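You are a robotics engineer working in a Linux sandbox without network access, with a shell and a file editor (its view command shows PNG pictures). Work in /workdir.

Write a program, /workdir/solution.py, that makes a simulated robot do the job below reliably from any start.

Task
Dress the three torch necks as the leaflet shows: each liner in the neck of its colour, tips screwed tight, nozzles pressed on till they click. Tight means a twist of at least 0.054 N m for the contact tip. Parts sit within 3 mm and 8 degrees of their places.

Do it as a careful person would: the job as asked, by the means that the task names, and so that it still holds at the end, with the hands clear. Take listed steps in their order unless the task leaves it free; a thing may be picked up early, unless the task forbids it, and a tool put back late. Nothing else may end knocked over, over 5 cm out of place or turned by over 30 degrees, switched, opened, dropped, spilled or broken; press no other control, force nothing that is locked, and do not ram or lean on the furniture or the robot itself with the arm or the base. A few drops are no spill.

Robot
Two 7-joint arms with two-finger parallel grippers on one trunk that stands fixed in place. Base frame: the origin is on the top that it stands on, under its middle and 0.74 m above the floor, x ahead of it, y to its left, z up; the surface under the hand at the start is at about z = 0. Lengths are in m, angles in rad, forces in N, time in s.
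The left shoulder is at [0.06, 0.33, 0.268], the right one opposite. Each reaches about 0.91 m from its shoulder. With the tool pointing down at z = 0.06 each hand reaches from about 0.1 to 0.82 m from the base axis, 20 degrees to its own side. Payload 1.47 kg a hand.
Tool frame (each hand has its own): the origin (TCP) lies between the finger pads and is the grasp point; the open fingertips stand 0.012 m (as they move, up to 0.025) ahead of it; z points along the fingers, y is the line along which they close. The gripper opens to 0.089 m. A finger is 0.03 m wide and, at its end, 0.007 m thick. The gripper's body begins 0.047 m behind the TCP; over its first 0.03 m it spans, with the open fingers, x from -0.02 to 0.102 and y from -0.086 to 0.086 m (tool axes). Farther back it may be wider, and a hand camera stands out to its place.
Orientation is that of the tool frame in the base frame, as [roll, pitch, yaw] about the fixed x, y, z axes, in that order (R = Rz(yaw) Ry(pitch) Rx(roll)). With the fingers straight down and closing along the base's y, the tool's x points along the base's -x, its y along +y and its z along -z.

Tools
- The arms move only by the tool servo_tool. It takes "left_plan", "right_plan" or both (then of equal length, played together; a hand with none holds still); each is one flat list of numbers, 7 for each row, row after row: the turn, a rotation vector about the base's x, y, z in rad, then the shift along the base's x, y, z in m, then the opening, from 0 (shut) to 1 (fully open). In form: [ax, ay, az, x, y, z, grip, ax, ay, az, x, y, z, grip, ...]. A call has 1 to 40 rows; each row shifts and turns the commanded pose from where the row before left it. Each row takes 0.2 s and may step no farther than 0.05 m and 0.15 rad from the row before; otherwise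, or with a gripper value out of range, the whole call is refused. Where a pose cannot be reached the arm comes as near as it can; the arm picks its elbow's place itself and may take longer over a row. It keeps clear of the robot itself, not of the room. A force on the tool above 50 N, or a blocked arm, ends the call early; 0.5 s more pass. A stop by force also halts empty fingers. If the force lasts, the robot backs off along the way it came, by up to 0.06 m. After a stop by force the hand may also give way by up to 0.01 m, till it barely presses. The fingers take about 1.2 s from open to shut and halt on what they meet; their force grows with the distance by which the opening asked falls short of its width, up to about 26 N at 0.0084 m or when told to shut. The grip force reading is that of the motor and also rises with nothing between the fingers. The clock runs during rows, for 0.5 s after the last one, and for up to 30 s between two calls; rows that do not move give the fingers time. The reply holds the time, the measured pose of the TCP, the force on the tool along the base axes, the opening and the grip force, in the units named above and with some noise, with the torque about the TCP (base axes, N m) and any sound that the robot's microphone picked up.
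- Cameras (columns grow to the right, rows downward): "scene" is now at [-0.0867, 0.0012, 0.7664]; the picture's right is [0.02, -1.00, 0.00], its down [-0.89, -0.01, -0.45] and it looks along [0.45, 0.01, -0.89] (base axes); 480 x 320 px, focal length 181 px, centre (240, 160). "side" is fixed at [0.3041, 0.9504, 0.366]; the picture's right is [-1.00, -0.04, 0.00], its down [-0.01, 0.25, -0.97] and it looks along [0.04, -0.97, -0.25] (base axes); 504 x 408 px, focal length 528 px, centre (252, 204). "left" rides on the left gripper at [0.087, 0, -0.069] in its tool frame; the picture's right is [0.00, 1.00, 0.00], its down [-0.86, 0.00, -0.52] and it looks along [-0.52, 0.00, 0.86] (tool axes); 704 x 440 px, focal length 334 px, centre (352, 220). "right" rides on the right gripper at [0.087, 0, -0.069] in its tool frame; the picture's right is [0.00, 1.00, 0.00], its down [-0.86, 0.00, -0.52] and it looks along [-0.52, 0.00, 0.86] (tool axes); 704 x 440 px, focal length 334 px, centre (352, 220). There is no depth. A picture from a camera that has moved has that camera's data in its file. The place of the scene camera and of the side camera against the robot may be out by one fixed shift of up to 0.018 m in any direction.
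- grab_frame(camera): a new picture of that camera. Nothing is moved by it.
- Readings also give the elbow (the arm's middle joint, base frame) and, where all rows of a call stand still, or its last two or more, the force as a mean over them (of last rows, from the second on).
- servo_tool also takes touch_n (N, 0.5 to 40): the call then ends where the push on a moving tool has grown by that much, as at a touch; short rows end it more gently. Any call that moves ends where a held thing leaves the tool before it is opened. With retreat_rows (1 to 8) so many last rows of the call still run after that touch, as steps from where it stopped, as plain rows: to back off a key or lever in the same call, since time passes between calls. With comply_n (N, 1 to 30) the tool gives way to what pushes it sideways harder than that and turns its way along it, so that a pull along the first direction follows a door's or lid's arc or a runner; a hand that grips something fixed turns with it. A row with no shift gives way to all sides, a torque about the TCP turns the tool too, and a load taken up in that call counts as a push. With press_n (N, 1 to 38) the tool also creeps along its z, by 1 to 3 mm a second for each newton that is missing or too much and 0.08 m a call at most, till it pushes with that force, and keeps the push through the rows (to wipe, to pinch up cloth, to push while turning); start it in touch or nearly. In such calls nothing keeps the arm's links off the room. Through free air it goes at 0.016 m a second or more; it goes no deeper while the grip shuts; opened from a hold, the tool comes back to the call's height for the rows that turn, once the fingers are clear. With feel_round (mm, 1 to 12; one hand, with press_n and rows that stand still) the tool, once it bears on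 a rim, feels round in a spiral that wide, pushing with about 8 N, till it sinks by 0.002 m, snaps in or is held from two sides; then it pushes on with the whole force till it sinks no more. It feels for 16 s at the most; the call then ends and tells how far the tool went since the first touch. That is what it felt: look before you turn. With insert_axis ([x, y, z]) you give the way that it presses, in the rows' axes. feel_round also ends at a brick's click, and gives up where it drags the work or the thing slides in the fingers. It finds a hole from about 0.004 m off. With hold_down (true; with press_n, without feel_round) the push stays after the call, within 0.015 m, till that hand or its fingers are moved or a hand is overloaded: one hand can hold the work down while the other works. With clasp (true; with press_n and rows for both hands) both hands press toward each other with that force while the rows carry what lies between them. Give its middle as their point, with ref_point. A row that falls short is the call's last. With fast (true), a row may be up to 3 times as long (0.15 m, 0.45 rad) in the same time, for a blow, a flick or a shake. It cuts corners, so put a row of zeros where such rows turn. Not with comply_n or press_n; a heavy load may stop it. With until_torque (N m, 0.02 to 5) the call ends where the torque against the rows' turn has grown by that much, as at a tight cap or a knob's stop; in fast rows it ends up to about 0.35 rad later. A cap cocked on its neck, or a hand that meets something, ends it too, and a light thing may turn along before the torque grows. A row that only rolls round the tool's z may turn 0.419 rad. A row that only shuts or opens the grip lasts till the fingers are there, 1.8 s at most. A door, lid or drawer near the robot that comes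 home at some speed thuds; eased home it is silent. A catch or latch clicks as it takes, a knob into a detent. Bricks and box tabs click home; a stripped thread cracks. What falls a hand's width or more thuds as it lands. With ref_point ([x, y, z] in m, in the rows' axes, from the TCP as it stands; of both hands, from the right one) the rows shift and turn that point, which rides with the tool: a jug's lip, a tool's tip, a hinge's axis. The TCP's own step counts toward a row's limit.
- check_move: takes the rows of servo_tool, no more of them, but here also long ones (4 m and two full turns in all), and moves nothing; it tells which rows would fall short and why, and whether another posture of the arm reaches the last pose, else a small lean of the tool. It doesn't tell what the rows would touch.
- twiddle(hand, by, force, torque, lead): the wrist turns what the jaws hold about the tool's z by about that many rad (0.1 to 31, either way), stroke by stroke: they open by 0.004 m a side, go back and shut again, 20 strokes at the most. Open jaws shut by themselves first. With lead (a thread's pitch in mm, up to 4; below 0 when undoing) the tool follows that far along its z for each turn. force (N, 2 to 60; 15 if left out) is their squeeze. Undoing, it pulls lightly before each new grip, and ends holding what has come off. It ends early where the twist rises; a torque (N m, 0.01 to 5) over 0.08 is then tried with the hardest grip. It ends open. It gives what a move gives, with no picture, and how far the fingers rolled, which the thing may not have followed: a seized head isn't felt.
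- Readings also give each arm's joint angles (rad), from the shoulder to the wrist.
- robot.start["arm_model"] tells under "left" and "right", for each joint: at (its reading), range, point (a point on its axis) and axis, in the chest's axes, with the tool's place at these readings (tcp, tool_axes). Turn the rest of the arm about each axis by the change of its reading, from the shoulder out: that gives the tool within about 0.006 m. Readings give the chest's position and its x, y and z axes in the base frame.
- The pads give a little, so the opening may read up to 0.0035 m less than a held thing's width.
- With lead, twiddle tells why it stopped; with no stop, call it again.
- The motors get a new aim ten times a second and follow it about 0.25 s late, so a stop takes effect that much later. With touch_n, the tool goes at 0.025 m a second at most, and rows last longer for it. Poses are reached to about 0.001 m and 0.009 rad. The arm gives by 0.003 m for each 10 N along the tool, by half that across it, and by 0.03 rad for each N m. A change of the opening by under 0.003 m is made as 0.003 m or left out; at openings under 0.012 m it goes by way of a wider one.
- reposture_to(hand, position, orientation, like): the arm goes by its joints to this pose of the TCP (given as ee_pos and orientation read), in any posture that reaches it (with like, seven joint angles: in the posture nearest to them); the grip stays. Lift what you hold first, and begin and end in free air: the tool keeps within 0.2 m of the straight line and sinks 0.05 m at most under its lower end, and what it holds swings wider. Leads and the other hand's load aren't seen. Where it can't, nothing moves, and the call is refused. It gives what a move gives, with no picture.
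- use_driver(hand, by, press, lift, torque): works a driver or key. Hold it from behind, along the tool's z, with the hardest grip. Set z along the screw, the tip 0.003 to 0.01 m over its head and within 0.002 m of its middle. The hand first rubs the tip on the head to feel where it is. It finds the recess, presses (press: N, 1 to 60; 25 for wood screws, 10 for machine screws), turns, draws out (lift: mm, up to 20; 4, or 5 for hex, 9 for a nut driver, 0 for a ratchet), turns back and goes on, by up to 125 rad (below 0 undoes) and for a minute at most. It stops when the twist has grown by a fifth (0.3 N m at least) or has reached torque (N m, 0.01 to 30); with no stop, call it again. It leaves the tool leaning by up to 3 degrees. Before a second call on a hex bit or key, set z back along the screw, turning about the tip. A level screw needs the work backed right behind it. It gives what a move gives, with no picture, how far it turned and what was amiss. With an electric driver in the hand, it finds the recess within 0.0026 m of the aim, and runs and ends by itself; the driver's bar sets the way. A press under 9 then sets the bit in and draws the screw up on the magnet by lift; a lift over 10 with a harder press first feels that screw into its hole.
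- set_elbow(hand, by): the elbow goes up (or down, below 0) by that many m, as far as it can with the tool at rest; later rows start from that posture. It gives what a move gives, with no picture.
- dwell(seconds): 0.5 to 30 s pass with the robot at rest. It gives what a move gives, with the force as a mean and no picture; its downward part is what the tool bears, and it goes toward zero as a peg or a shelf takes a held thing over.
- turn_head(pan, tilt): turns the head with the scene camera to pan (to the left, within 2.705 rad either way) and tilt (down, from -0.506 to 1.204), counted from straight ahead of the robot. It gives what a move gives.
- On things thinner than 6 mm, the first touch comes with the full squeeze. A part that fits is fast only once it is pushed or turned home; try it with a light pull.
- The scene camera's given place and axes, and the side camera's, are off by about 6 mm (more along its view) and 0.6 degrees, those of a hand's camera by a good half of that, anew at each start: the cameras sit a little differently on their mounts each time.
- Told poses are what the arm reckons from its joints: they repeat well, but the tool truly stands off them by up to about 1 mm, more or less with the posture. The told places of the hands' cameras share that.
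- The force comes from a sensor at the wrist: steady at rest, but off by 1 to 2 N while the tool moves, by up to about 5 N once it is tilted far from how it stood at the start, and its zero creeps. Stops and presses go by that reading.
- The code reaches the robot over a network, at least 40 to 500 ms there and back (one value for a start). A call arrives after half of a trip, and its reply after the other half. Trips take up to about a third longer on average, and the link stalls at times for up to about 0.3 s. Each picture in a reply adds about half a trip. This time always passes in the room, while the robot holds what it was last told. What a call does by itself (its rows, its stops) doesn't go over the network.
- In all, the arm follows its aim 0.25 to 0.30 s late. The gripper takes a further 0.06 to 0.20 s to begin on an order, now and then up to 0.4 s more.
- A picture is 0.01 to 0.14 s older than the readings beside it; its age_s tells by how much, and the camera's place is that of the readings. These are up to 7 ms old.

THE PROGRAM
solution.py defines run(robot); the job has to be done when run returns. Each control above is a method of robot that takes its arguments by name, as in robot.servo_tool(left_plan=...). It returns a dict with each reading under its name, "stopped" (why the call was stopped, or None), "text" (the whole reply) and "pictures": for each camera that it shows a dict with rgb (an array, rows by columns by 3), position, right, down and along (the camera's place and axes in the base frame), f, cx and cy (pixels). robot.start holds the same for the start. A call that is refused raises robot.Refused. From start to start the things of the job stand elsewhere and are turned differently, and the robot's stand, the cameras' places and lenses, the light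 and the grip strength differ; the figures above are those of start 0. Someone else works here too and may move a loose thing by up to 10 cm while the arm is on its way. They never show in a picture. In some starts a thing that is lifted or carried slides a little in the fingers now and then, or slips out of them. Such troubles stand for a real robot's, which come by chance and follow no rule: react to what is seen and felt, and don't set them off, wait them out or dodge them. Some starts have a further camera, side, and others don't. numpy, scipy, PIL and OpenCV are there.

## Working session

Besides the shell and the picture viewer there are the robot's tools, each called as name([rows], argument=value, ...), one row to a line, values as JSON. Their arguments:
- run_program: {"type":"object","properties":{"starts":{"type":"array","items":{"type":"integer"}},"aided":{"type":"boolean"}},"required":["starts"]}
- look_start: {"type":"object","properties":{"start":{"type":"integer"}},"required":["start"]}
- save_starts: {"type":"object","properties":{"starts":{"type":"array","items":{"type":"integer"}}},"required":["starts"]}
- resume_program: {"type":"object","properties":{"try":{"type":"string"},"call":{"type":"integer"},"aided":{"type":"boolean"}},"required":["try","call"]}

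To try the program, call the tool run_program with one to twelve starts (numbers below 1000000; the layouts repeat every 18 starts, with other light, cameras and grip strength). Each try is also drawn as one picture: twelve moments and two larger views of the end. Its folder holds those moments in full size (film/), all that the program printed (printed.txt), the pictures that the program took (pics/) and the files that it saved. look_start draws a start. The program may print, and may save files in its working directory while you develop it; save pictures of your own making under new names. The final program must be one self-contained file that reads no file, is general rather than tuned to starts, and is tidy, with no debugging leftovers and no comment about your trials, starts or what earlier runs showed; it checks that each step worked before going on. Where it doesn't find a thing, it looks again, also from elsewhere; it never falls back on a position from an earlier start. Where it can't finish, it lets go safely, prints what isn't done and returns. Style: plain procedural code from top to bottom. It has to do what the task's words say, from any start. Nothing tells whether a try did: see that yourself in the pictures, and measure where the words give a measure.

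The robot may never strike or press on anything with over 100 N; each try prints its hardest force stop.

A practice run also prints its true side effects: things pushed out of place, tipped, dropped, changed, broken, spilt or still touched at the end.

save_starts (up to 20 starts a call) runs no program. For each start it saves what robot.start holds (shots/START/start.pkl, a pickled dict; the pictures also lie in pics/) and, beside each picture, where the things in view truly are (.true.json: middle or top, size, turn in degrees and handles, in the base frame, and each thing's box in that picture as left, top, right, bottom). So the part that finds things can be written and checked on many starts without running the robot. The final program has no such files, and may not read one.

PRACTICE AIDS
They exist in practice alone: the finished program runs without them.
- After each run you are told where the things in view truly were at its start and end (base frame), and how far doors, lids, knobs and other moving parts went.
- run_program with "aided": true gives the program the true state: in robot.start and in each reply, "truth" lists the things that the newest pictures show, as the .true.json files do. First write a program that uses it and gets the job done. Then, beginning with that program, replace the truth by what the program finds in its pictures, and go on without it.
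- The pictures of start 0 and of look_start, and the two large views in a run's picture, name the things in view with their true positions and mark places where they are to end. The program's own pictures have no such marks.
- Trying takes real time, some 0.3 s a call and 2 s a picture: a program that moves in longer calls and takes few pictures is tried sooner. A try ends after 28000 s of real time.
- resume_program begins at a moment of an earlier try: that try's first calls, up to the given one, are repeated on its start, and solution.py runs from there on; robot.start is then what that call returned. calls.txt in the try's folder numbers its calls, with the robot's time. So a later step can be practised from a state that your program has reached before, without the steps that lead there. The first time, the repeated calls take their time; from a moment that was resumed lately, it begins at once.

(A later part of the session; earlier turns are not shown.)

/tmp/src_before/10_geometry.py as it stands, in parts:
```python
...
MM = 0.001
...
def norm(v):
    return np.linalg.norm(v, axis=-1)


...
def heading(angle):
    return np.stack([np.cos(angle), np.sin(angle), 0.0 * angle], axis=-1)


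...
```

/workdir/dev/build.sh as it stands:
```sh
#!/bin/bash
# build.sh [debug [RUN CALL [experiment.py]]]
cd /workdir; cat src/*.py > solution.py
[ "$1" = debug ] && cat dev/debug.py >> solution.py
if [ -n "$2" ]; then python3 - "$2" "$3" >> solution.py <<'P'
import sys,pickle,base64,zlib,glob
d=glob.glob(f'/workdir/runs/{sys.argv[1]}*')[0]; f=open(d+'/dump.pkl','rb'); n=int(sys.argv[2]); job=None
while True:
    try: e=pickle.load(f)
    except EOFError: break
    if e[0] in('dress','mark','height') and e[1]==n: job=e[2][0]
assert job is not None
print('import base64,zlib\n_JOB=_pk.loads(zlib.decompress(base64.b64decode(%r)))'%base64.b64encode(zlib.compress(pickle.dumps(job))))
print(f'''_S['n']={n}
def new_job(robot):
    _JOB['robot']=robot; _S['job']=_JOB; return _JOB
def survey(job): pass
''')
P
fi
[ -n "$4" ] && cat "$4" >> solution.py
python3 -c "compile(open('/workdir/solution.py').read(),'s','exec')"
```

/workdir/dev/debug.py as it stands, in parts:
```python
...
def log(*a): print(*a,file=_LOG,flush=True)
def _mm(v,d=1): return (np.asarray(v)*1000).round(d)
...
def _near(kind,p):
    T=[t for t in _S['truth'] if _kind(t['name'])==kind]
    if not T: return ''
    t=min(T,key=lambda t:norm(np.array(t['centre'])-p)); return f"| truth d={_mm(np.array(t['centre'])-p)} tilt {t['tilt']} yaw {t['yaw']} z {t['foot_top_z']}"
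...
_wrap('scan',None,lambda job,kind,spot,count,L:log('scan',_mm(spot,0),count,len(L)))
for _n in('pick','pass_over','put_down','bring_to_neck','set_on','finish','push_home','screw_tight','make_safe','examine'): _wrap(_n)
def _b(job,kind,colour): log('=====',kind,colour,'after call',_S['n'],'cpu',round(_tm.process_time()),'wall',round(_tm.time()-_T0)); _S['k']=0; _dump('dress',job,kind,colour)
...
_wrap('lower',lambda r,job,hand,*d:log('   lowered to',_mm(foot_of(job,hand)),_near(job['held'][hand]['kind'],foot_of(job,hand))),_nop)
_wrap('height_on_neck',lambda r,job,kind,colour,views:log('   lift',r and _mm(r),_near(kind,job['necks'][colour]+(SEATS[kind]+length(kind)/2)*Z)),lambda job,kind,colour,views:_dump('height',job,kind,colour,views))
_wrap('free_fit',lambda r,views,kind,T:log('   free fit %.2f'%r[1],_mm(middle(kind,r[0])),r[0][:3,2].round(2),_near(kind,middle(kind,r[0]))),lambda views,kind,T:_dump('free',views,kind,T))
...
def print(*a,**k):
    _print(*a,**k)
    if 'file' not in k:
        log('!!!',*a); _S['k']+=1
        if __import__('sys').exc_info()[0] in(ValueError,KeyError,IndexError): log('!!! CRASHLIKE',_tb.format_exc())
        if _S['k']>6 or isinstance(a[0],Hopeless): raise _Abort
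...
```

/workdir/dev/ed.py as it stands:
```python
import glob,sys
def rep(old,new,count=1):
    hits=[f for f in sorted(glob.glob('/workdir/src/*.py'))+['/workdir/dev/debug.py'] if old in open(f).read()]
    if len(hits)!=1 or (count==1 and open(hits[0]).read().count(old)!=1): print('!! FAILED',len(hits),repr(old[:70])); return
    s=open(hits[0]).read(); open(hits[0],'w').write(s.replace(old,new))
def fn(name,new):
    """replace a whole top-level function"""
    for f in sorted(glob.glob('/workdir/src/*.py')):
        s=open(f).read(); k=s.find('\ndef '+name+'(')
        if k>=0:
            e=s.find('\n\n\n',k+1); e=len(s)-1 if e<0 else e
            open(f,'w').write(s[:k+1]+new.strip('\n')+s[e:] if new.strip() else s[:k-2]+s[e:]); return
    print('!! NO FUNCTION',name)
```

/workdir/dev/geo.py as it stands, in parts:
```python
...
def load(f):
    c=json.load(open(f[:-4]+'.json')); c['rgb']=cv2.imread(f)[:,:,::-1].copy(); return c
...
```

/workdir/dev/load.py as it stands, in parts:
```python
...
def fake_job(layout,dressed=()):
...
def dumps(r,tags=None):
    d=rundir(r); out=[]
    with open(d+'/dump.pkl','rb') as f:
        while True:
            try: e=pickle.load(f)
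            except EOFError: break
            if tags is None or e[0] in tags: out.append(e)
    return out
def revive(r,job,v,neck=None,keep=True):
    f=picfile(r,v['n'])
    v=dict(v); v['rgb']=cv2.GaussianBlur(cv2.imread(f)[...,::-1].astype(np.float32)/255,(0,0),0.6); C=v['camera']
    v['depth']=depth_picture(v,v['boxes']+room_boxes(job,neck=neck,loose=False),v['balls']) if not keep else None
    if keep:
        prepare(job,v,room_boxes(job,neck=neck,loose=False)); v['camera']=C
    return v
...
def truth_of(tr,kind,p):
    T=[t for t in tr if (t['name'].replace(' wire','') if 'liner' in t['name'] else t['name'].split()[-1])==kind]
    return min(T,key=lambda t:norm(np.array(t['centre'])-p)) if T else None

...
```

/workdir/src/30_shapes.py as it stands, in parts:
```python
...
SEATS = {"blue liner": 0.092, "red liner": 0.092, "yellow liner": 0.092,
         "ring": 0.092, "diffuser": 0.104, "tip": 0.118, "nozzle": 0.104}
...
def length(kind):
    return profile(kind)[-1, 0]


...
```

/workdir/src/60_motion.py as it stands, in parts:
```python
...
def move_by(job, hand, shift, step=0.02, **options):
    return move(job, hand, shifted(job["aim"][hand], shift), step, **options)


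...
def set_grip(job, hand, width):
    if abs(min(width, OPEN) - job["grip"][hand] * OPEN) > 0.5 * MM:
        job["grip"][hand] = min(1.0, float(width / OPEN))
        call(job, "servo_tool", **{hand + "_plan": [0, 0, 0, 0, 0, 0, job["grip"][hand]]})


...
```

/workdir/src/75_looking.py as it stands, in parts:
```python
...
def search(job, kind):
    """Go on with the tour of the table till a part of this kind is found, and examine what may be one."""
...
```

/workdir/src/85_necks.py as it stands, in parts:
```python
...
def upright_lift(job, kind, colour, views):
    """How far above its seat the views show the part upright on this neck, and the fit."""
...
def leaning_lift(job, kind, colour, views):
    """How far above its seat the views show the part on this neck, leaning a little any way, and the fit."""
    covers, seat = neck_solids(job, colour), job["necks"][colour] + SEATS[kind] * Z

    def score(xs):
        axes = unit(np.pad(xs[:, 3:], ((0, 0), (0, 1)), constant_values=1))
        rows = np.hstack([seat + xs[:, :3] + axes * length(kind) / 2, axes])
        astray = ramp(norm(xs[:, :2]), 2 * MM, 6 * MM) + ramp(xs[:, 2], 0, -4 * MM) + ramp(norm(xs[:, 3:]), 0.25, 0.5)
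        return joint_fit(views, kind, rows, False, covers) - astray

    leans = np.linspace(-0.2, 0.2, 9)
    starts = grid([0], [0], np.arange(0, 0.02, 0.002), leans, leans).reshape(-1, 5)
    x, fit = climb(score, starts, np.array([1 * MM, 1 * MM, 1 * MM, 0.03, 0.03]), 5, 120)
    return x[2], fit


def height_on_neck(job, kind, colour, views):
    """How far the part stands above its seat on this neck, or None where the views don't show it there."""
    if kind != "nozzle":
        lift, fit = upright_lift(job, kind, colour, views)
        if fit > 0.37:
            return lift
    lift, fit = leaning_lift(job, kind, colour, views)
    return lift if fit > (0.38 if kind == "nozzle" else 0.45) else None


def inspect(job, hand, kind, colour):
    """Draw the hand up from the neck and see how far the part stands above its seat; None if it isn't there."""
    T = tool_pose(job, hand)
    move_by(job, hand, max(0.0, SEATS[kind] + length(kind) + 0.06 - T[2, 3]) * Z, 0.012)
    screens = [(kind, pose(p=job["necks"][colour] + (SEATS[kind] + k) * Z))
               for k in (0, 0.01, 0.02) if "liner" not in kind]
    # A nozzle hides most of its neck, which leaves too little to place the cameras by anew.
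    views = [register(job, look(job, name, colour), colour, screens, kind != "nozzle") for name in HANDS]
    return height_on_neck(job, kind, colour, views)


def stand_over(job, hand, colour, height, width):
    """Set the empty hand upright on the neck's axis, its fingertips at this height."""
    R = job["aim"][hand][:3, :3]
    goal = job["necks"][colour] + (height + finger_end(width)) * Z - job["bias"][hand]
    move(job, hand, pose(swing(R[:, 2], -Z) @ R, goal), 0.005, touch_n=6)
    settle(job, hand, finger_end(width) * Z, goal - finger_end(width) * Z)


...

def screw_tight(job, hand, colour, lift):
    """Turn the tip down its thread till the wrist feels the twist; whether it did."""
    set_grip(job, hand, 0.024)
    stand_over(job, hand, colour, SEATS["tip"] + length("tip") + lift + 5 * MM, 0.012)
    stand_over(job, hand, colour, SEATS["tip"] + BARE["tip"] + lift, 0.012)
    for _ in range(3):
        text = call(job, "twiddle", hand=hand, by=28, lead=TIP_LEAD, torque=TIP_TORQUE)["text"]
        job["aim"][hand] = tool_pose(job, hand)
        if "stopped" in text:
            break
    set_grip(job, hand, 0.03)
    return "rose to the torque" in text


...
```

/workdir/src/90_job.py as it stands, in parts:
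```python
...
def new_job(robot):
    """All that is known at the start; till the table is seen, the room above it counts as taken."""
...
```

View /workdir/v/a.png

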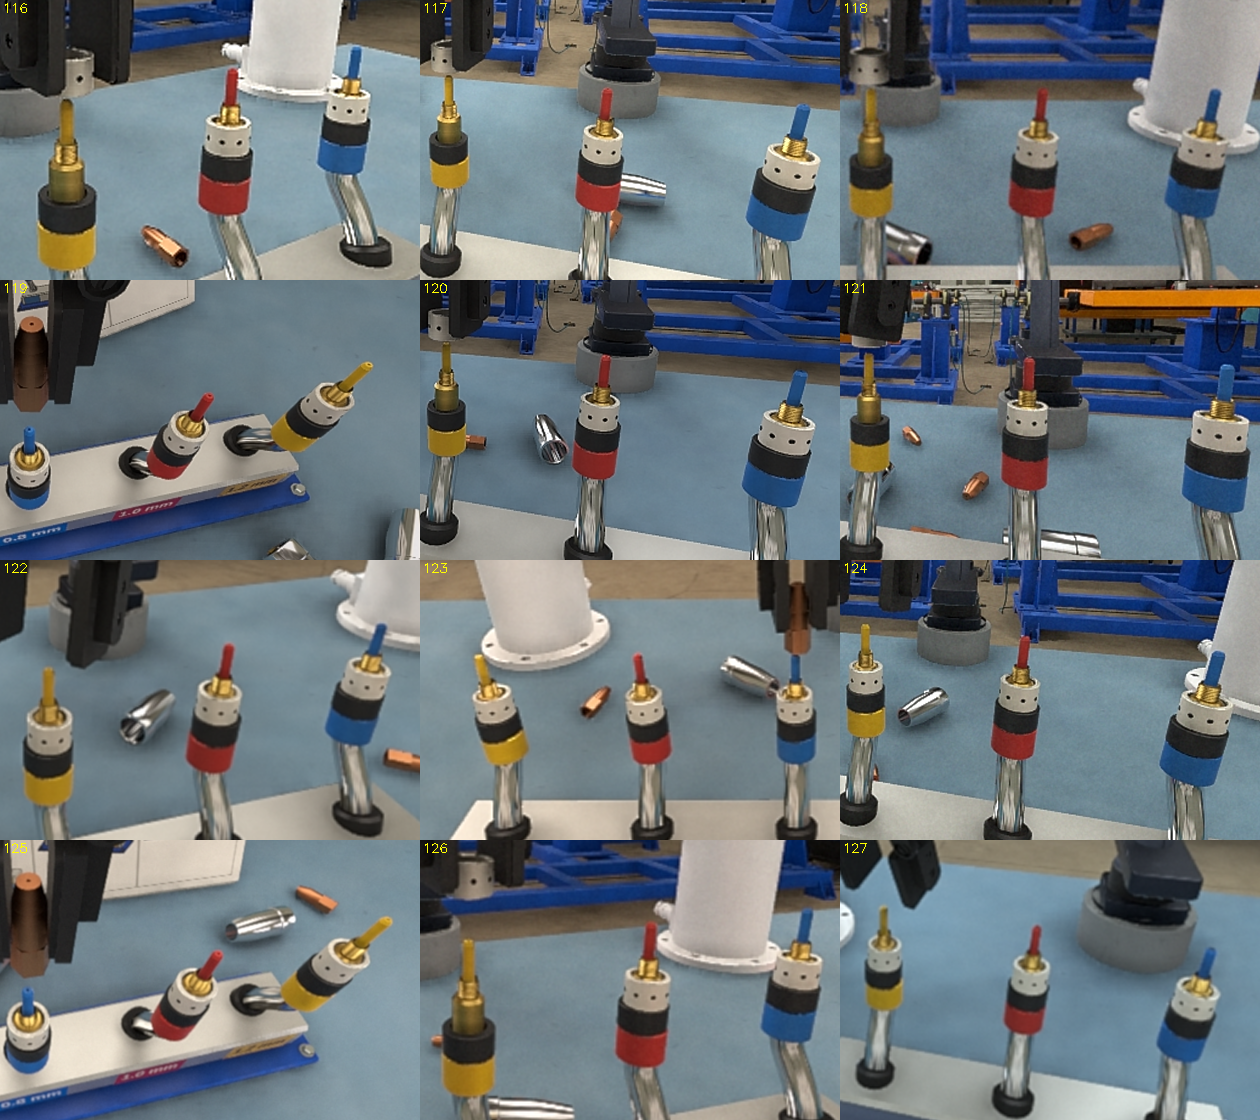

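```bash
cd /workdir && python3 - <<'EOF'
import re,glob
for f in ['038_start104','035_start82','028_start88','028_start89']:
    L=open(f'/workdir/runs/{f}/log.txt').read().split('=====')
    for seg in L[1:]:
        if seg.split()[0]!='nozzle': continue
        ls=[l for l in seg.split('\n') if l.startswith('   lift')]
        m=ls and re.search(r'lift (\S+) \| truth d=\[([^\]]*)\] tilt (\S+)',ls[-1])
        if m and float(m.group(3))>=5:
            print('#####',f,seg.split('\n')[0]); s=seg[seg.rfind('set_on'):].split('\n')
            k=max(i for i,l in enumerate(s) if 'gauge fit' in l)
            for l in s[k:]:
                if ' pic ' not in l and ' repos ' not in l: print(re.sub(r'\s+',' ',l)[:230])
EOF
```

```text
##### 038_start104  nozzle yellow after call 660 cpu 142 wall 1252
 gauge fit 0.37 in tool [-0.2 0.4 57.3] [ 0.007 -0.019 -1. ] moved [ 0.6 0. -0.4] foot [ 287.5 -134.6 160.3] [0. 0.001 1. ] bias {'l': array([0.6, 0.2, 0.7]), 'r': array([-0.5, -1.4, -0.3])} | truth d=[-1.5 -0.4 -1.3] tilt 0 yaw 1
 707 servo l 1398.8 [ 288.2 -134.1 216.5] F [0.6, -0.2, -0.4] Tz 0.02 w 0.0249 {'touch_n': 5} e [ 0.4 0.1 -0.4] [-1. 1. 1.] 
 708 servo l 1405.6 [ 288.3 -134.7 175.5] F [0.0, 0.0, 0.6] Tz 0.01 w 0.0249 {'touch_n': 3} e [ 0.5 -0.5 10.5] [-1. 1. 1.] ['stopped in row 31 (left hand): the force on the tool changed by as much as was asked; the commanded pose 
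 709 servo l 1412.0 [ 288.6 -132.3 167.9] F [1.2, 0.2, 0.8] Tz 0.02 w 0.0244 {'press_n': 8, 'feel_round': 3} e [ 0.8 1.9 -7.6] [-18. 7. -3.] ['the left tool went since the first touch: [0.0003, 0.0025, -0.0073]', 'stopped in row 5
 lowered to [ 288.6 -133.8 111.3] | truth d=[-0.6 0.8 25.7] tilt 6 yaw 106.0 z [0.108, 0.165]
 710 servo l 1413.7 [ 288.6 -132.3 167.8] F [0.6, -0.2, 0.3] Tz 0.03 w 0.0363 e [ 0. 0. -0.1] [0. 0. 0.] 
finish left nozzle yellow
 711 servo l 1415.4 [ 288.6 -132. 218.1] F [0.6, -0.3, 0.0] Tz 0.02 w 0.0363 e [0. 0.3 0. ] [0. 0. 0.] 
 lift 6.6 | truth d=[-0.2 1.6 6. ] tilt 6 yaw 106.0 z [0.108, 0.165]
push_home left nozzle yellow 0.0066451693953260655
 714 servo l 1418.1 [ 287.6 -134.7 200.6] F [0.5, -0.2, -0.1] Tz 0.03 w 0.0363 {'touch_n': 6} e [-0. 0.2 -0.1] [ 2. 2. -0.] 
 715 servo l 1419.6 [ 287.6 -134.7 200.5] F [0.4, -0.3, 0.2] Tz 0.02 w 0.0053 e [-0. 0.2 -0.2] [ 2. 2. -0.] 
 716 servo l 1422.1 [ 287.8 -135.3 189.6] F [0.6, 0.0, 0.8] Tz 0.02 w 0.0048 {'touch_n': 3} e [ 0.2 -0.4 9.5] [ 2. 2. -0.] ['stopped in row 9 (left hand): the force on the tool changed by as much as was asked; the commanded pose n
 717 servo l 1423.3 [ 287.7 -134.9 189.5] F [-0.3, 0.3, 3.5] Tz 0.03 w 0.0048 {'touch_n': 15} e [ 0.1 -0. 1.9] [-1. -0. -0.] 
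 718 servo l 1424.6 [ 288.5 -135.7 189.1] F [0.2, -0.7, 5.7] Tz 0.01 w 0.0048 {'touch_n': 15} e [ 0.8 -0.4 3.5] [-4. -2. -0.] 
 719 servo l 1426.5 [ 288.2 -136.1 188.4] F [0.7, -2.2, 6.2] Tz 0.02 w 0.0024 {'touch_n': 15} e [ 1.2 -1.2 4.8] [-4. -2. 2.] 
 720 servo l 1428.3 [ 288. -136. 187.6] F [0.8, -0.9, 8.7] Tz 0.01 w 0.0 {'touch_n': 15} e [ 1.4 -1.9 6. ] [-11. -3. -0.] 
 721 servo l 1429.6 [ 288.1 -135.8 187.4] F [0.6, -1.3, 11.2] Tz 0.02 w 0.0 {'touch_n': 15} e [ 1.7 -2.4 7.8] [-14. -5. -0.] 
 722 servo l 1430.9 [ 288.5 -135.6 187.1] F [1.1, -1.5, 13.4] Tz 0.02 w 0.0 {'touch_n': 15} e [ 2.4 -2.7 9.5] [-17. -7. 2.] 
 723 servo l 1432.2 [ 288.3 -135.4 184.3] F [1.8, -3.3, 12.0] Tz 0.01 w 0.0 {'touch_n': 15} e [ 2.9 -2.8 8.7] [-18. -7. 2.] ['heard: snap']
 724 servo l 1433.4 [ 285.6 -132. 192.2] F [0.7, -0.4, 0.1] Tz 0.02 w 0.004 e [ 0.2 0.6 -18.4] [2. 3. 2.] ['stopped in row 3 (left hand): the held thing left the tool; the commanded pose is now the measured one']
 725 servo l 1434.7 [ 285.7 -132.9 210.7] F [0.9, -0.4, 0.4] Tz 0.01 w 0.004 e [ 0.3 -0.3 0.1] [-1. 2. 2.] 
 726 servo l 1436.2 [ 285.6 -132.9 210.8] F [0.6, -0.4, 0.2] Tz 0.01 w 0.04 e [ 0.2 -0.3 0.2] [-1. 2. 2.] 
 727 servo l 1437.0 [ 285.6 -132.7 218.2] F [0.5, -0.1, 0.3] Tz 0.02 w 0.04 e [ 0.2 -0.1 0.4] [-1. 2. 2.] 
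 lift 1.9 | truth d=[0.8 1.6 1. ] tilt 6 yaw 106.0 z [0.103, 0.16]
make_safe
make_safe
make_safe
make_safe
!!! All three necks are dressed.
cpu 152 wall 1372

##### 035_start82  nozzle red after call 602 cpu 129 wall 1107
 gauge fit 0.39 in tool [-3.1 -0.3 52.7] [ 0.002 0.007 -1. ] moved [-0.2 -0.1 -0.1] foot [341.6 49.3 160.4] [-0.008 -0.002 1. ] bias {'l': array([1. , 0.2, 0.5]), 'r': array([ 0.2, 0.2, -0.2])} | truth d=[-3.3 -0.2 0.6] tilt 0 yaw
 645 servo l 1231.1 [337.4 48.7 212.4] F [-0.3, 0.2, -0.5] Tz 0.01 w 0.0257 {'touch_n': 5} e [-0.1 -0.4 0. ] [ 1. 3. -0.] 
 646 servo l 1237.8 [337.4 48.2 170. ] F [-0.7, 0.3, 0.6] Tz 0.0 w 0.0257 {'touch_n': 3} e [-0.1 -0.9 9.9] [ 2. 1. -2.] ['stopped in row 31 (left hand): the force on the tool changed by as much as was asked; the commanded pose now
 647 servo l 1243.5 [336.5 48.7 161.2] F [0.0, -0.3, 0.9] Tz 0.01 w 0.0257 {'press_n': 8, 'feel_round': 3} e [-1. -0.4 -8.8] [-1. -2. 7.] ['the left tool went since the first touch: [-0.0017, 0.0006, -0.0086]', 'stopped in row 5 (
 lowered to [340.6 49.5 109. ] | truth d=[-3.6 -0.5 28. ] tilt 6 yaw 98.0 z [0.108, 0.165]
 648 servo l 1244.7 [336.5 48.7 161.1] F [-0.3, 0.2, 0.0] Tz 0.0 w 0.038 e [ 0. 0. -0.1] [0. 0. 0.] 
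finish left nozzle red
 649 servo l 1246.3 [336.7 48.4 218.5] F [-0.1, 0.3, -0.2] Tz -0.01 w 0.038 e [ 0.2 -0.3 0.4] [-2. -2. -0.] 
 lift 5.7 | truth d=[-4.5 -1. 6. ] tilt 6 yaw 98.0 z [0.108, 0.165]
push_home left nozzle red 0.005723304325002211
 652 servo l 1248.8 [340.1 49.6 199.8] F [-0.4, 0.1, 0.3] Tz 0.0 w 0.038 {'touch_n': 6} e [-0.4 -0.2 -0.1] [ 5. 1. -0.] 
 653 servo l 1250.3 [340. 50.1 200. ] F [-0.3, 0.0, 0.0] Tz -0.01 w 0.0056 e [-0.5 0.3 0.1] [-1. -0. -0.] 
 654 servo l 1252.4 [340.6 49.6 188.9] F [-0.5, 0.4, 0.1] Tz 0.0 w 0.0 {'touch_n': 3} e [ 0.1 -0.2 8.7] [-1. -0. -2.] ['stopped in row 8 (left hand): the force on the tool changed by as much as was asked; the commanded pose now li
 655 servo l 1253.6 [341. 49.9 189.1] F [0.0, 1.1, 4.3] Tz 0.0 w 0.0033 {'touch_n': 15} e [0.5 0.1 2.2] [-0. -2. -0.] 
 656 servo l 1255.4 [340.8 49.1 188.4] F [-0.1, 0.9, 5.5] Tz -0.01 w 0.0 {'touch_n': 15} e [ 0.7 -0.4 3.5] [-0. -7. 1.] 
 657 servo l 1256.6 [341.1 48.9 188.3] F [-0.2, 0.2, 8.6] Tz -0.01 w 0.0 {'touch_n': 15} e [ 1.2 -1.1 5.4] [ -4. -10. -0.] 
 658 servo l 1257.8 [340.8 49.2 187.8] F [0.1, -0.4, 10.9] Tz -0.01 w 0.0 {'touch_n': 15} e [ 1.4 -1.5 6.9] [ -7. -11. -0.] 
 659 servo l 1259.0 [341.3 49.3 187.5] F [0.2, 0.0, 12.5] Tz -0.01 w 0.0 {'touch_n': 15} e [ 2.1 -1.8 8.6] [ -6. -13. -0.] 
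 660 servo l 1260.2 [341.4 49.9 183.8] F [1.4, 1.1, 11.9] Tz -0.03 w 0.0 {'touch_n': 15} e [ 2.9 -1.5 6.9] [-5. -8. 1.] ['heard: snap']
 661 servo l 1261.3 [338.1 51.5 196.5] F [-0.3, 0.2, -0.2] Tz -0.01 w 0.004 e [ -0.4 0.1 -15.4] [ 0. 0. -0.] ['stopped in row 3 (left hand): the held thing left the tool; the commanded pose is now the measured one']
 662 servo l 1262.3 [338.6 51.5 212. ] F [-0.5, 0.4, -0.4] Tz 0.0 w 0.004 e [0.1 0.1 0.1] [0. 0. 1.] 
 663 servo l 1263.7 [339. 51.2 211.7] F [-0.4, 0.5, 0.0] Tz -0.01 w 0.0399 e [ 0.5 -0.2 -0.2] [0. 0. 1.] 
 664 servo l 1264.5 [338.7 51. 218.1] F [-0.1, 0.2, -0.2] Tz -0.01 w 0.0399 e [ 0.2 -0.4 -0.1] [0. 0. 1.] 
 lift 0.3 | truth d=[-3.5 -1. 1. ] tilt 5 yaw 98.0 z [0.103, 0.16]

##### 028_start88  nozzle blue after call 506 cpu 70 wall 935
 gauge fit 0.39 in tool [ 0.3 0.5 52.9] [ 0.017 -0.004 -1. ] moved [ 0.1 0.1 -0.2] foot [339.5 136.6 160.9] [-0.003 -0. 1. ] bias {'l': array([0.3, 0.4, 0.4]), 'r': array([-0.1, 0.5, 0.7])} | truth d=[-1.5 -0.6 0.1] tilt 1 yaw -98
 548 servo r 1183.3 [340.5 135.7 212.2] F [0.1, -0.5, -0.4] Tz 0.0 w 0.0255 {'touch_n': 5} e [-0.2 0.4 -0.1] [ 0. -3. -2.] 
 549 servo r 1190.3 [340.8 135.9 170.6] F [0.4, -0.6, 0.7] Tz 0.0 w 0.0255 {'touch_n': 3} e [ 0.1 0.6 10.3] [ 0. -3. -2.] ['stopped in row 31 (right hand): the force on the tool changed by as much as was asked; the commanded pose 
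 550 servo r 1205.0 [343.7 132.8 154.7] F [0.2, 0.0, 1.2] Tz 0.02 w 0.0255 {'press_n': 8, 'feel_round': 3} e [ 3. -2.5 -15.9] [ 48. -21. 9.] ['the right tool went since the first touch: [0.0026, -0.0026, -0.0096]', 'heard: snap', 
 lowered to [343.6 136.2 102.6] | truth d=[-1.6 -2.2 29.4] tilt 5 yaw -97.0 z [0.103, 0.16]
 551 servo r 1206.2 [343.7 132.8 154.6] F [0.0, -0.3, 0.2] Tz 0.0 w 0.0381 e [ 0. 0. -0.1] [0. 0. 0.] 
finish right nozzle blue
 552 servo r 1208.2 [343.3 132.8 218.3] F [0.3, -0.2, 0.1] Tz 0.0 w 0.0381 e [-0.4 0. 0.2] [0. 0. 0.] 
 lift 1.4 | truth d=[ 2.5 -2.2 1. ] tilt 5 yaw -97.0 z [0.103, 0.16]

##### 028_start88  nozzle yellow after call 614 cpu 87 wall 1116
 gauge fit 0.40 in tool [-0.7 -0. 51.1] [ 0.003 0.002 -1. ] moved [ 0.3 0. -1.2] foot [339.8 -33.3 161.2] [0.005 0.016 1. ] bias {'l': array([ 0.1, 0.7, -1.2]), 'r': array([ 0. , 0. , -0.8])} | truth d=[ 0.1 -1.1 -1.2] tilt 1 yaw 
 690 servo r 1467.3 [339.7 -33.5 212.2] F [-0.1, -0.4, -0.8] Tz 0.01 w 0.0255 {'touch_n': 5} e [ 0.3 -0.2 0.1] [ 2. -4. -1.] 
 691 servo r 1474.9 [339.6 -33.3 165.3] F [0.2, -0.3, -0.3] Tz 0.0 w 0.0255 {'touch_n': 3} e [ 0.2 -0. 5.5] [ 1. -5. -1.] ['stopped in row 34 (right hand): the force on the tool changed by as much as was asked; the commanded pose 
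 lowered to [339.9 -33.8 113.4] | truth d=[ 0.1 -1.2 26.6] tilt 0 yaw -8.0 z [0.113, 0.167]
 692 servo r 1483.8 [340.5 -30.2 150.6] F [-4.0, -1.7, 14.8] Tz 0.03 w 0.0255 {'touch_n': 17} e [1.1 3.1 8.9] [ 6. -3. 4.] ['heard: snap']
 693 servo r 1485.6 [340.5 -30.4 150.2] F [0.1, -0.3, -0.1] Tz 0.0 w 0.0381 e [1.1 2.9 8.5] [ 6. -3. 2.] 
finish right nozzle yellow
 694 servo r 1487.6 [339.9 -33.3 208.9] F [-0.1, -0.2, 0.0] Tz 0.02 w 0.0381 e [ 0.5 -0. -0.6] [-1. -4. 2.] 
 lift 1.0 | truth d=[0.6 0.8 1. ] tilt 6 yaw -9.0 z [0.104, 0.16]
make_safe
make_safe
make_safe
make_safe
!!! All three necks are dressed.
cpu 112 wall 1306

##### 028_start89  nozzle red after call 545 cpu 103 wall 1012
 gauge fit 0.36 in tool [-0.7 -0. 50.2] [-0.006 0.001 -1. ] moved [-0.3 0. -0.4] foot [ 339.8 -150.1 160.2] [-0.008 0. 1. ] bias {'l': array([-1. , -0.4, -0.2]), 'r': array([-3.9, 1.4, -2. ])} | truth d=[-0.6 0.1 0.8] tilt 1 yaw 1
 591 servo l 1193.8 [ 339.8 -150. 211. ] F [-0.1, 0.2, -0.5] Tz -0.02 w 0.0256 {'touch_n': 5} e [ 0.2 -0.1 0.4] [ 1. -1. -0.] 
 592 servo l 1201.4 [ 339.8 -149.9 162.1] F [0.4, -0.1, -0.7] Tz -0.01 w 0.0256 {'touch_n': 3} e [ 0.2 -0. 4.1] [ 3. -1. -0.] ['stopped in row 35 (left hand): the force on the tool changed by as much as was asked; the commanded po
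 lowered to [ 339.9 -149.9 111.7] | truth d=[-0.9 -0.1 27.3] tilt 1 yaw 101.0 z [0.112, 0.167]
skip gripped push
 593 servo l 1202.7 [ 340. -149.9 162.7] F [0.1, 0.2, 0.4] Tz -0.02 w 0.038 e [ 0.4 -0. 0.6] [ 3. -1. -0.] 
finish left nozzle red
 594 servo l 1204.3 [ 339.6 -149.8 218.8] F [0.1, 0.3, -0.1] Tz -0.02 w 0.038 e [-0. 0.1 1.4] [ 1. -1. 2.] 
 lift 8.1 | truth d=[-0.7 0. 9. ] tilt 1 yaw 101.0 z [0.113, 0.167]
push_home left nozzle red 0.008061761666233203
 597 servo l 1207.0 [ 339.8 -149.8 203.7] F [0.0, 0.1, 0.3] Tz -0.02 w 0.038 {'touch_n': 6} e [-0.5 -0. 0.4] [ 2. 0. -0.] 
 598 servo l 1208.4 [ 340. -149.8 203.8] F [0.1, 0.2, 0.3] Tz -0.02 w 0.0061 e [-0.3 -0. 0.5] [ 2. 0. -0.] 
 599 servo l 1211.1 [ 340.4 -150.4 191.1] F [-0.1, -0.1, 0.1] Tz -0.02 w 0.004 {'touch_n': 3} e [ 0.1 -0.6 9.8] [ 2. -2. 1.] ['stopped in row 10 (left hand): the force on the tool changed by as much as was asked; the commanded pos
 600 servo l 1217.8 [ 340.7 -150.9 186.3] F [-0.2, 0.4, 0.0] Tz -0.01 w 0.004 {'touch_n': 17.0} e [ 0.4 -1.1 17.5] [-6. -6. 1.] ['heard: snap', 'stopped in row 30 (left hand): the force on the tool changed by as much as was asked;
 601 servo l 1219.2 [ 340.5 -149.6 216.9] F [-0.1, 0.3, -0.2] Tz -0.01 w 0.004 e [0.2 0.2 0.6] [-2. 3. 2.] 
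 602 servo l 1220.7 [ 340.5 -149.7 217.3] F [0.0, 0.0, 0.0] Tz -0.02 w 0.0399 e [0.2 0.1 1. ] [-2. 3. 2.] 
 603 servo l 1221.6 [ 340.5 -149.7 217.4] F [0.1, 0.0, 0.0] Tz -0.02 w 0.0399 e [0.2 0.1 0.4] [-2. 3. 2.] 
 lift 1.6 | truth d=[ 0.3 -2. 1. ] tilt 5 yaw 101.0 z [0.104, 0.16]
```

```bash
cd /workdir && cat > dev/t.py <<'EOF'
exec(open('/workdir/dev/load.py').read())
S=[]
for d in sorted(glob.glob('/workdir/runs/02[468]_*')+glob.glob('/workdir/runs/03[58]_*')):
    r=os.path.basename(d)
    if not os.path.exists(d+'/dump.pkl'): continue
    N=fake_job(int(r.split('start')[-1])%18)['necks']
    for tag,n,(job,kind,colour,views),tr in dumps(r,['height']):
        if kind!='nozzle': continue
        t=truth_of(tr,kind,N[colour]+.131*Z)
        if t is None: continue
        off=np.array(t['centre'])-N[colour]-.131*Z
        if norm(off)>.012: continue
        S.append((r,n,job,colour,views,t,off))
pickle.dump(S,open('/tmp/noz.pkl','wb'))
import collections
print(len(S),collections.Counter((s[5]['tilt'],tuple(np.sort(np.abs(s[6][:2]*1e3).round()).astype(int).tolist()),int(round(s[6][2]*1e3))) for s in S if s[6][2]<.003 and s[5]['tilt']>=3))
print(S[0][5])
EOF
OMP_NUM_THREADS=1 python3 dev/t.py
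```

```text
334 Counter({(3, (1, 1), 0): 5, (3, (0, 1), 0): 4, (3, (0, 1), 1): 3, (4, (1, 1), 1): 3, (5, (1, 2), 1): 2, (5, (1, 1), 1): 1, (6, (0, 2), 1): 1, (5, (0, 2), 1): 1, (4, (0, 2), 1): 1, (3, (1, 1), 1): 1, (6, (1, 2), 1): 1, (3, (0, 1), 2): 1})
{'name': 'plated nozzle', 'centre': [0.24, -0.015, 0.139], 'size': [0.026, 0.026, 0.054], 'yaw': 109.0, 'tilt': 1, 'foot_top_z': [0.111, 0.166]}
```

```bash
cd /workdir && cat > dev/t.py <<'EOF'
exec(open('/workdir/dev/load.py').read())
S=[s for s in pickle.load(open('/tmp/noz.pkl','rb')) if s[6][2]<.003 and s[0][:3] in('028','035','038')]
_c=climb; last=[None]
def climb(*a,**k):
    last[0]=_c(*a,**k); return last[0]
out=[]
for r,n,job,colour,views,t,off in S:
    job.setdefault('plate',job['furniture'][0])
    vs=[revive(r,job,v,neck=colour) for v in views]
    lift,fit=leaning_lift(job,'nozzle',colour,vs); x=last[0][0]
    out.append((t['tilt'],np.degrees(norm(x[3:])),fit,(x[3:]*57).round(1),(x[:3]*1e3).round(1),(off*1e3).round(),r,n))
for k in range(7):
    v=[o[1] for o in out if o[0]==k]; print(k,len(v),np.round(np.percentile(v,[0,25,50,75,90,100]),1) if v else '')
for o in sorted(out,key=lambda o:-o[0])[:14]: print(o[0],round(o[1],1),round(o[2],2),*o[3:])
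EOF
OMP_NUM_THREADS=1 python3 dev/t.py
```

```text
0 16 [0.4 0.8 1.  1.3 1.4 3.4]
1 47 [0.2 0.8 1.2 1.8 1.9 2.2]
2 19 [0.9 1.6 1.9 2.2 2.9 3.6]
3 12 [1.6 2.4 2.7 3.3 3.6 4. ]
4 2 [0.8 1.9 2.9 4.  4.6 5. ]
5 3 [4.6 5.2 5.8 6.1 6.3 6.4]
6 2 [4.  4.  4.1 4.1 4.1 4.1]
6 4.0 0.51 [0.7 3.9] [0.5 0.6 1. ] [0. 2. 1.] 028_start88 696
6 4.1 0.56 [-0.9  4. ] [ 0.7 -0.9  1.9] [-1.  2.  1.] 038_start104 729
5 6.4 0.56 [ 5.5 -3.2] [-0.9  0.1  1.4] [ 2. -1.  1.] 028_start88 554
5 4.6 0.49 [ 1.6 -4.3] [-1.3  0.   1.6] [ 0. -2.  1.] 028_start89 605
5 5.8 0.53 [-5.4 -2. ] [0.4 0.  0.3] [-2. -1.  1.] 035_start82 666
4 0.8 0.43 [0.8 0. ] [ 0.3 -0.7  0. ] [1. 1. 1.] 028_start89 714
4 5.0 0.57 [5.  0.2] [-0.  -0.6  2. ] [2. 0. 1.] 028_start90 562
3 2.3 0.56 [ 2.3 -0.4] [-0.6 -0.4  1.6] [1. 0. 0.] 028_start90 571
3 3.0 0.55 [ 3.  -0.2] [-0.3 -0.1  0.6] [1. 0. 1.] 028_start90 714
3 3.4 0.53 [ 3.1 -1.3] [-1.   0.1  1.7] [ 1. -1.  1.] 028_start93 621
3 2.7 0.54 [-1.1 -2.5] [-0.  -0.   0.1] [-1. -1.  0.] 035_start100 763
3 2.6 0.58 [-1.3 -2.2] [1.4 0.1 1.5] [-1. -1.  0.] 035_start95 709
3 2.5 0.59 [ 0.2 -2.4] [-0.9  0.2  0.9] [-1. -1.  0.] 035_start99 675
3 3.6 0.57 [1.6 3.2] [-0.6 -0.5  0.2] [0. 1. 0.] 038_start105 595
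```

```bash
cd /workdir && cat > dev/e.py <<'EOF'
exec(open('/workdir/dev/ed.py').read())
rep('''    """How far above its seat the views show the part on this neck, leaning a little any way, and the fit."""''','''    """How far above its seat the views show the part on this neck, the slope of its lean, and the fit."""''')
rep('''    return x[2], fit
''','''    return x[2], np.append(x[3:], 0), fit
''')
fn('height_on_neck','''
def height_on_neck(job, kind, colour, views):
    """How far the part stands above its seat on this neck, or None where the views don't show it; and its lean."""
    if kind != "nozzle":
        lift, fit = upright_lift(job, kind, colour, views)
        if fit > 0.37:
            return lift, np.zeros(3)
    lift, lean, fit = leaning_lift(job, kind, colour, views)
    return lift if fit > (0.38 if kind == "nozzle" else 0.45) else None, lean
''')
rep('''    """Draw the hand up from the neck and see how far the part stands above its seat; None if it isn't there."""''','''    """Draw the hand up from the neck and see how high the part stands there, and how it leans."""''')
rep('''def screw_tight(job''','''def straighten(job, hand, colour, lean):
    """Take a nozzle that sits askew by its top, and draw that over to the neck's axis."""
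    height = 0.8 * length("nozzle")
    set_grip(job, hand, 0.04)
    stand_over(job, hand, colour, SEATS["nozzle"] + length("nozzle") + 5 * MM, 0.02)
    move_by(job, hand, height * lean)
    if move_by(job, hand, (height - length("nozzle") - 5 * MM) * Z, 0.003, touch_n=4):
        set_grip(job, hand, 0)
        move_by(job, hand, -height * lean, 0.001, touch_n=15)
        set_grip(job, hand, 0.04)


def screw_tight(job''')
rep('''lambda r,job,kind,colour,views:log('   lift',r and _mm(r),_near(kind,job['necks'][colour]+(SEATS[kind]+length(kind)/2)*Z))''','''lambda r,job,kind,colour,views:log('   lift',r[0] and _mm(r[0]),_near(kind,job['necks'][colour]+(SEATS[kind]+length(kind)/2)*Z),'lean',(r[1][:2]*57).round(1))''')
rep("""'push_home','screw_tight',""","""'push_home','straighten','screw_tight',""")
EOF
python3 dev/e.py
cat > dev/x6.py <<'EOF'

def _run(robot):
    job=new_job(robot); job['reading']=robot.start; hand,colour='left','yellow'
    lift,lean=inspect(job,hand,'nozzle',colour)
    for k in range(7):
        straighten(job,hand,colour,lean); lift,lean=inspect(job,hand,'nozzle',colour)
        if norm(lean)>.05: straighten(job,hand,colour,lean); lift,lean=inspect(job,hand,'nozzle',colour)
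        log('--- cock',k)
        stand_over(job,hand,colour,.104+.043,.02); set_grip(job,hand,0); move_by(job,hand,.0065*heading(k*.9),.001,touch_n=15); set_grip(job,hand,.04)
        lift,lean=inspect(job,hand,'nozzle',colour)
EOF
dev/build.sh debug 038_start104 729 dev/x6.py
```

```text
(no output)
```

resume_program(try="038_start104", call=729, aided=true)

```text
start 104: the program ran to its end; ended at 1619 s after 125 calls; force stops 0; side effects: none; picture: runs/040_start104/film.png
truly, at the start (base frame, m): blue wire liner middle [0.355, 0.2, 0.029], turned -90.0 degrees; insulator ring middle [0.389, -0.184, 0.006], turned -63.0 degrees; gas diffuser middle [0.067, 0.128, 0.007], turned 64.0 degrees; red wire liner middle [0.355, 0.15, 0.029], turned -90.0 degrees; insulator ring middle [0.395, -0.128, 0.006], turned -123.0 degrees; gas diffuser middle [0.14, 0.063, 0.007], turned 136.0 degrees; yellow wire liner middle [0.355, 0.25, 0.029], turned -90.0 degrees; insulator ring middle [0.209, 0.233, 0.006], turned 178.0 degrees; gas diffuser middle [0.221, 0.276, 0.007], turned 67.0 degrees; contact tip middle [0.257, 0.144, 0.006], turned 53.0 degrees; plated nozzle middle [0.161, -0.016, 0.013], turned 127.0 degrees; contact tip middle [0.38, -0.259, 0.006], turned -180.0 degrees; plated nozzle middle [0.368, -0.065, 0.013], turned -81.0 degrees; contact tip middle [0.321, -0.285, 0.006], turned 99.0 degrees; plated nozzle middle [0.415, -0.405, 0.013], turned -178.0 degrees; leaflet middle [0.569, -0.001, 0.133], turned -100.0 degrees
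truly, at the end (base frame, m): insulator ring middle [0.29, -0.05, 0.098], turned -54.0 degrees; gas diffuser middle [0.29, -0.05, 0.111], turned 44.0 degrees; insulator ring middle [0.29, 0.035, 0.098], turned -13.0 degrees; gas diffuser middle [0.29, 0.035, 0.111], turned 144.0 degrees; insulator ring middle [0.29, -0.135, 0.098], turned 136.0 degrees; gas diffuser middle [0.29, -0.135, 0.111], turned -115.0 degrees; contact tip middle [0.29, -0.05, 0.137], turned -91.0 degrees; plated nozzle middle [0.29, 0.035, 0.131], turned -96.0 degrees; contact tip middle [0.29, 0.035, 0.137], turned 58.0 degrees; plated nozzle middle [0.29, -0.136, 0.132], turned 105.0 degrees; contact tip middle [0.29, -0.135, 0.137], turned 109.0 degrees; plated nozzle middle [0.29, -0.05, 0.131], turned 100.0 degrees; leaflet middle [0.569, -0.001, 0.133], turned -100.0 degrees
```

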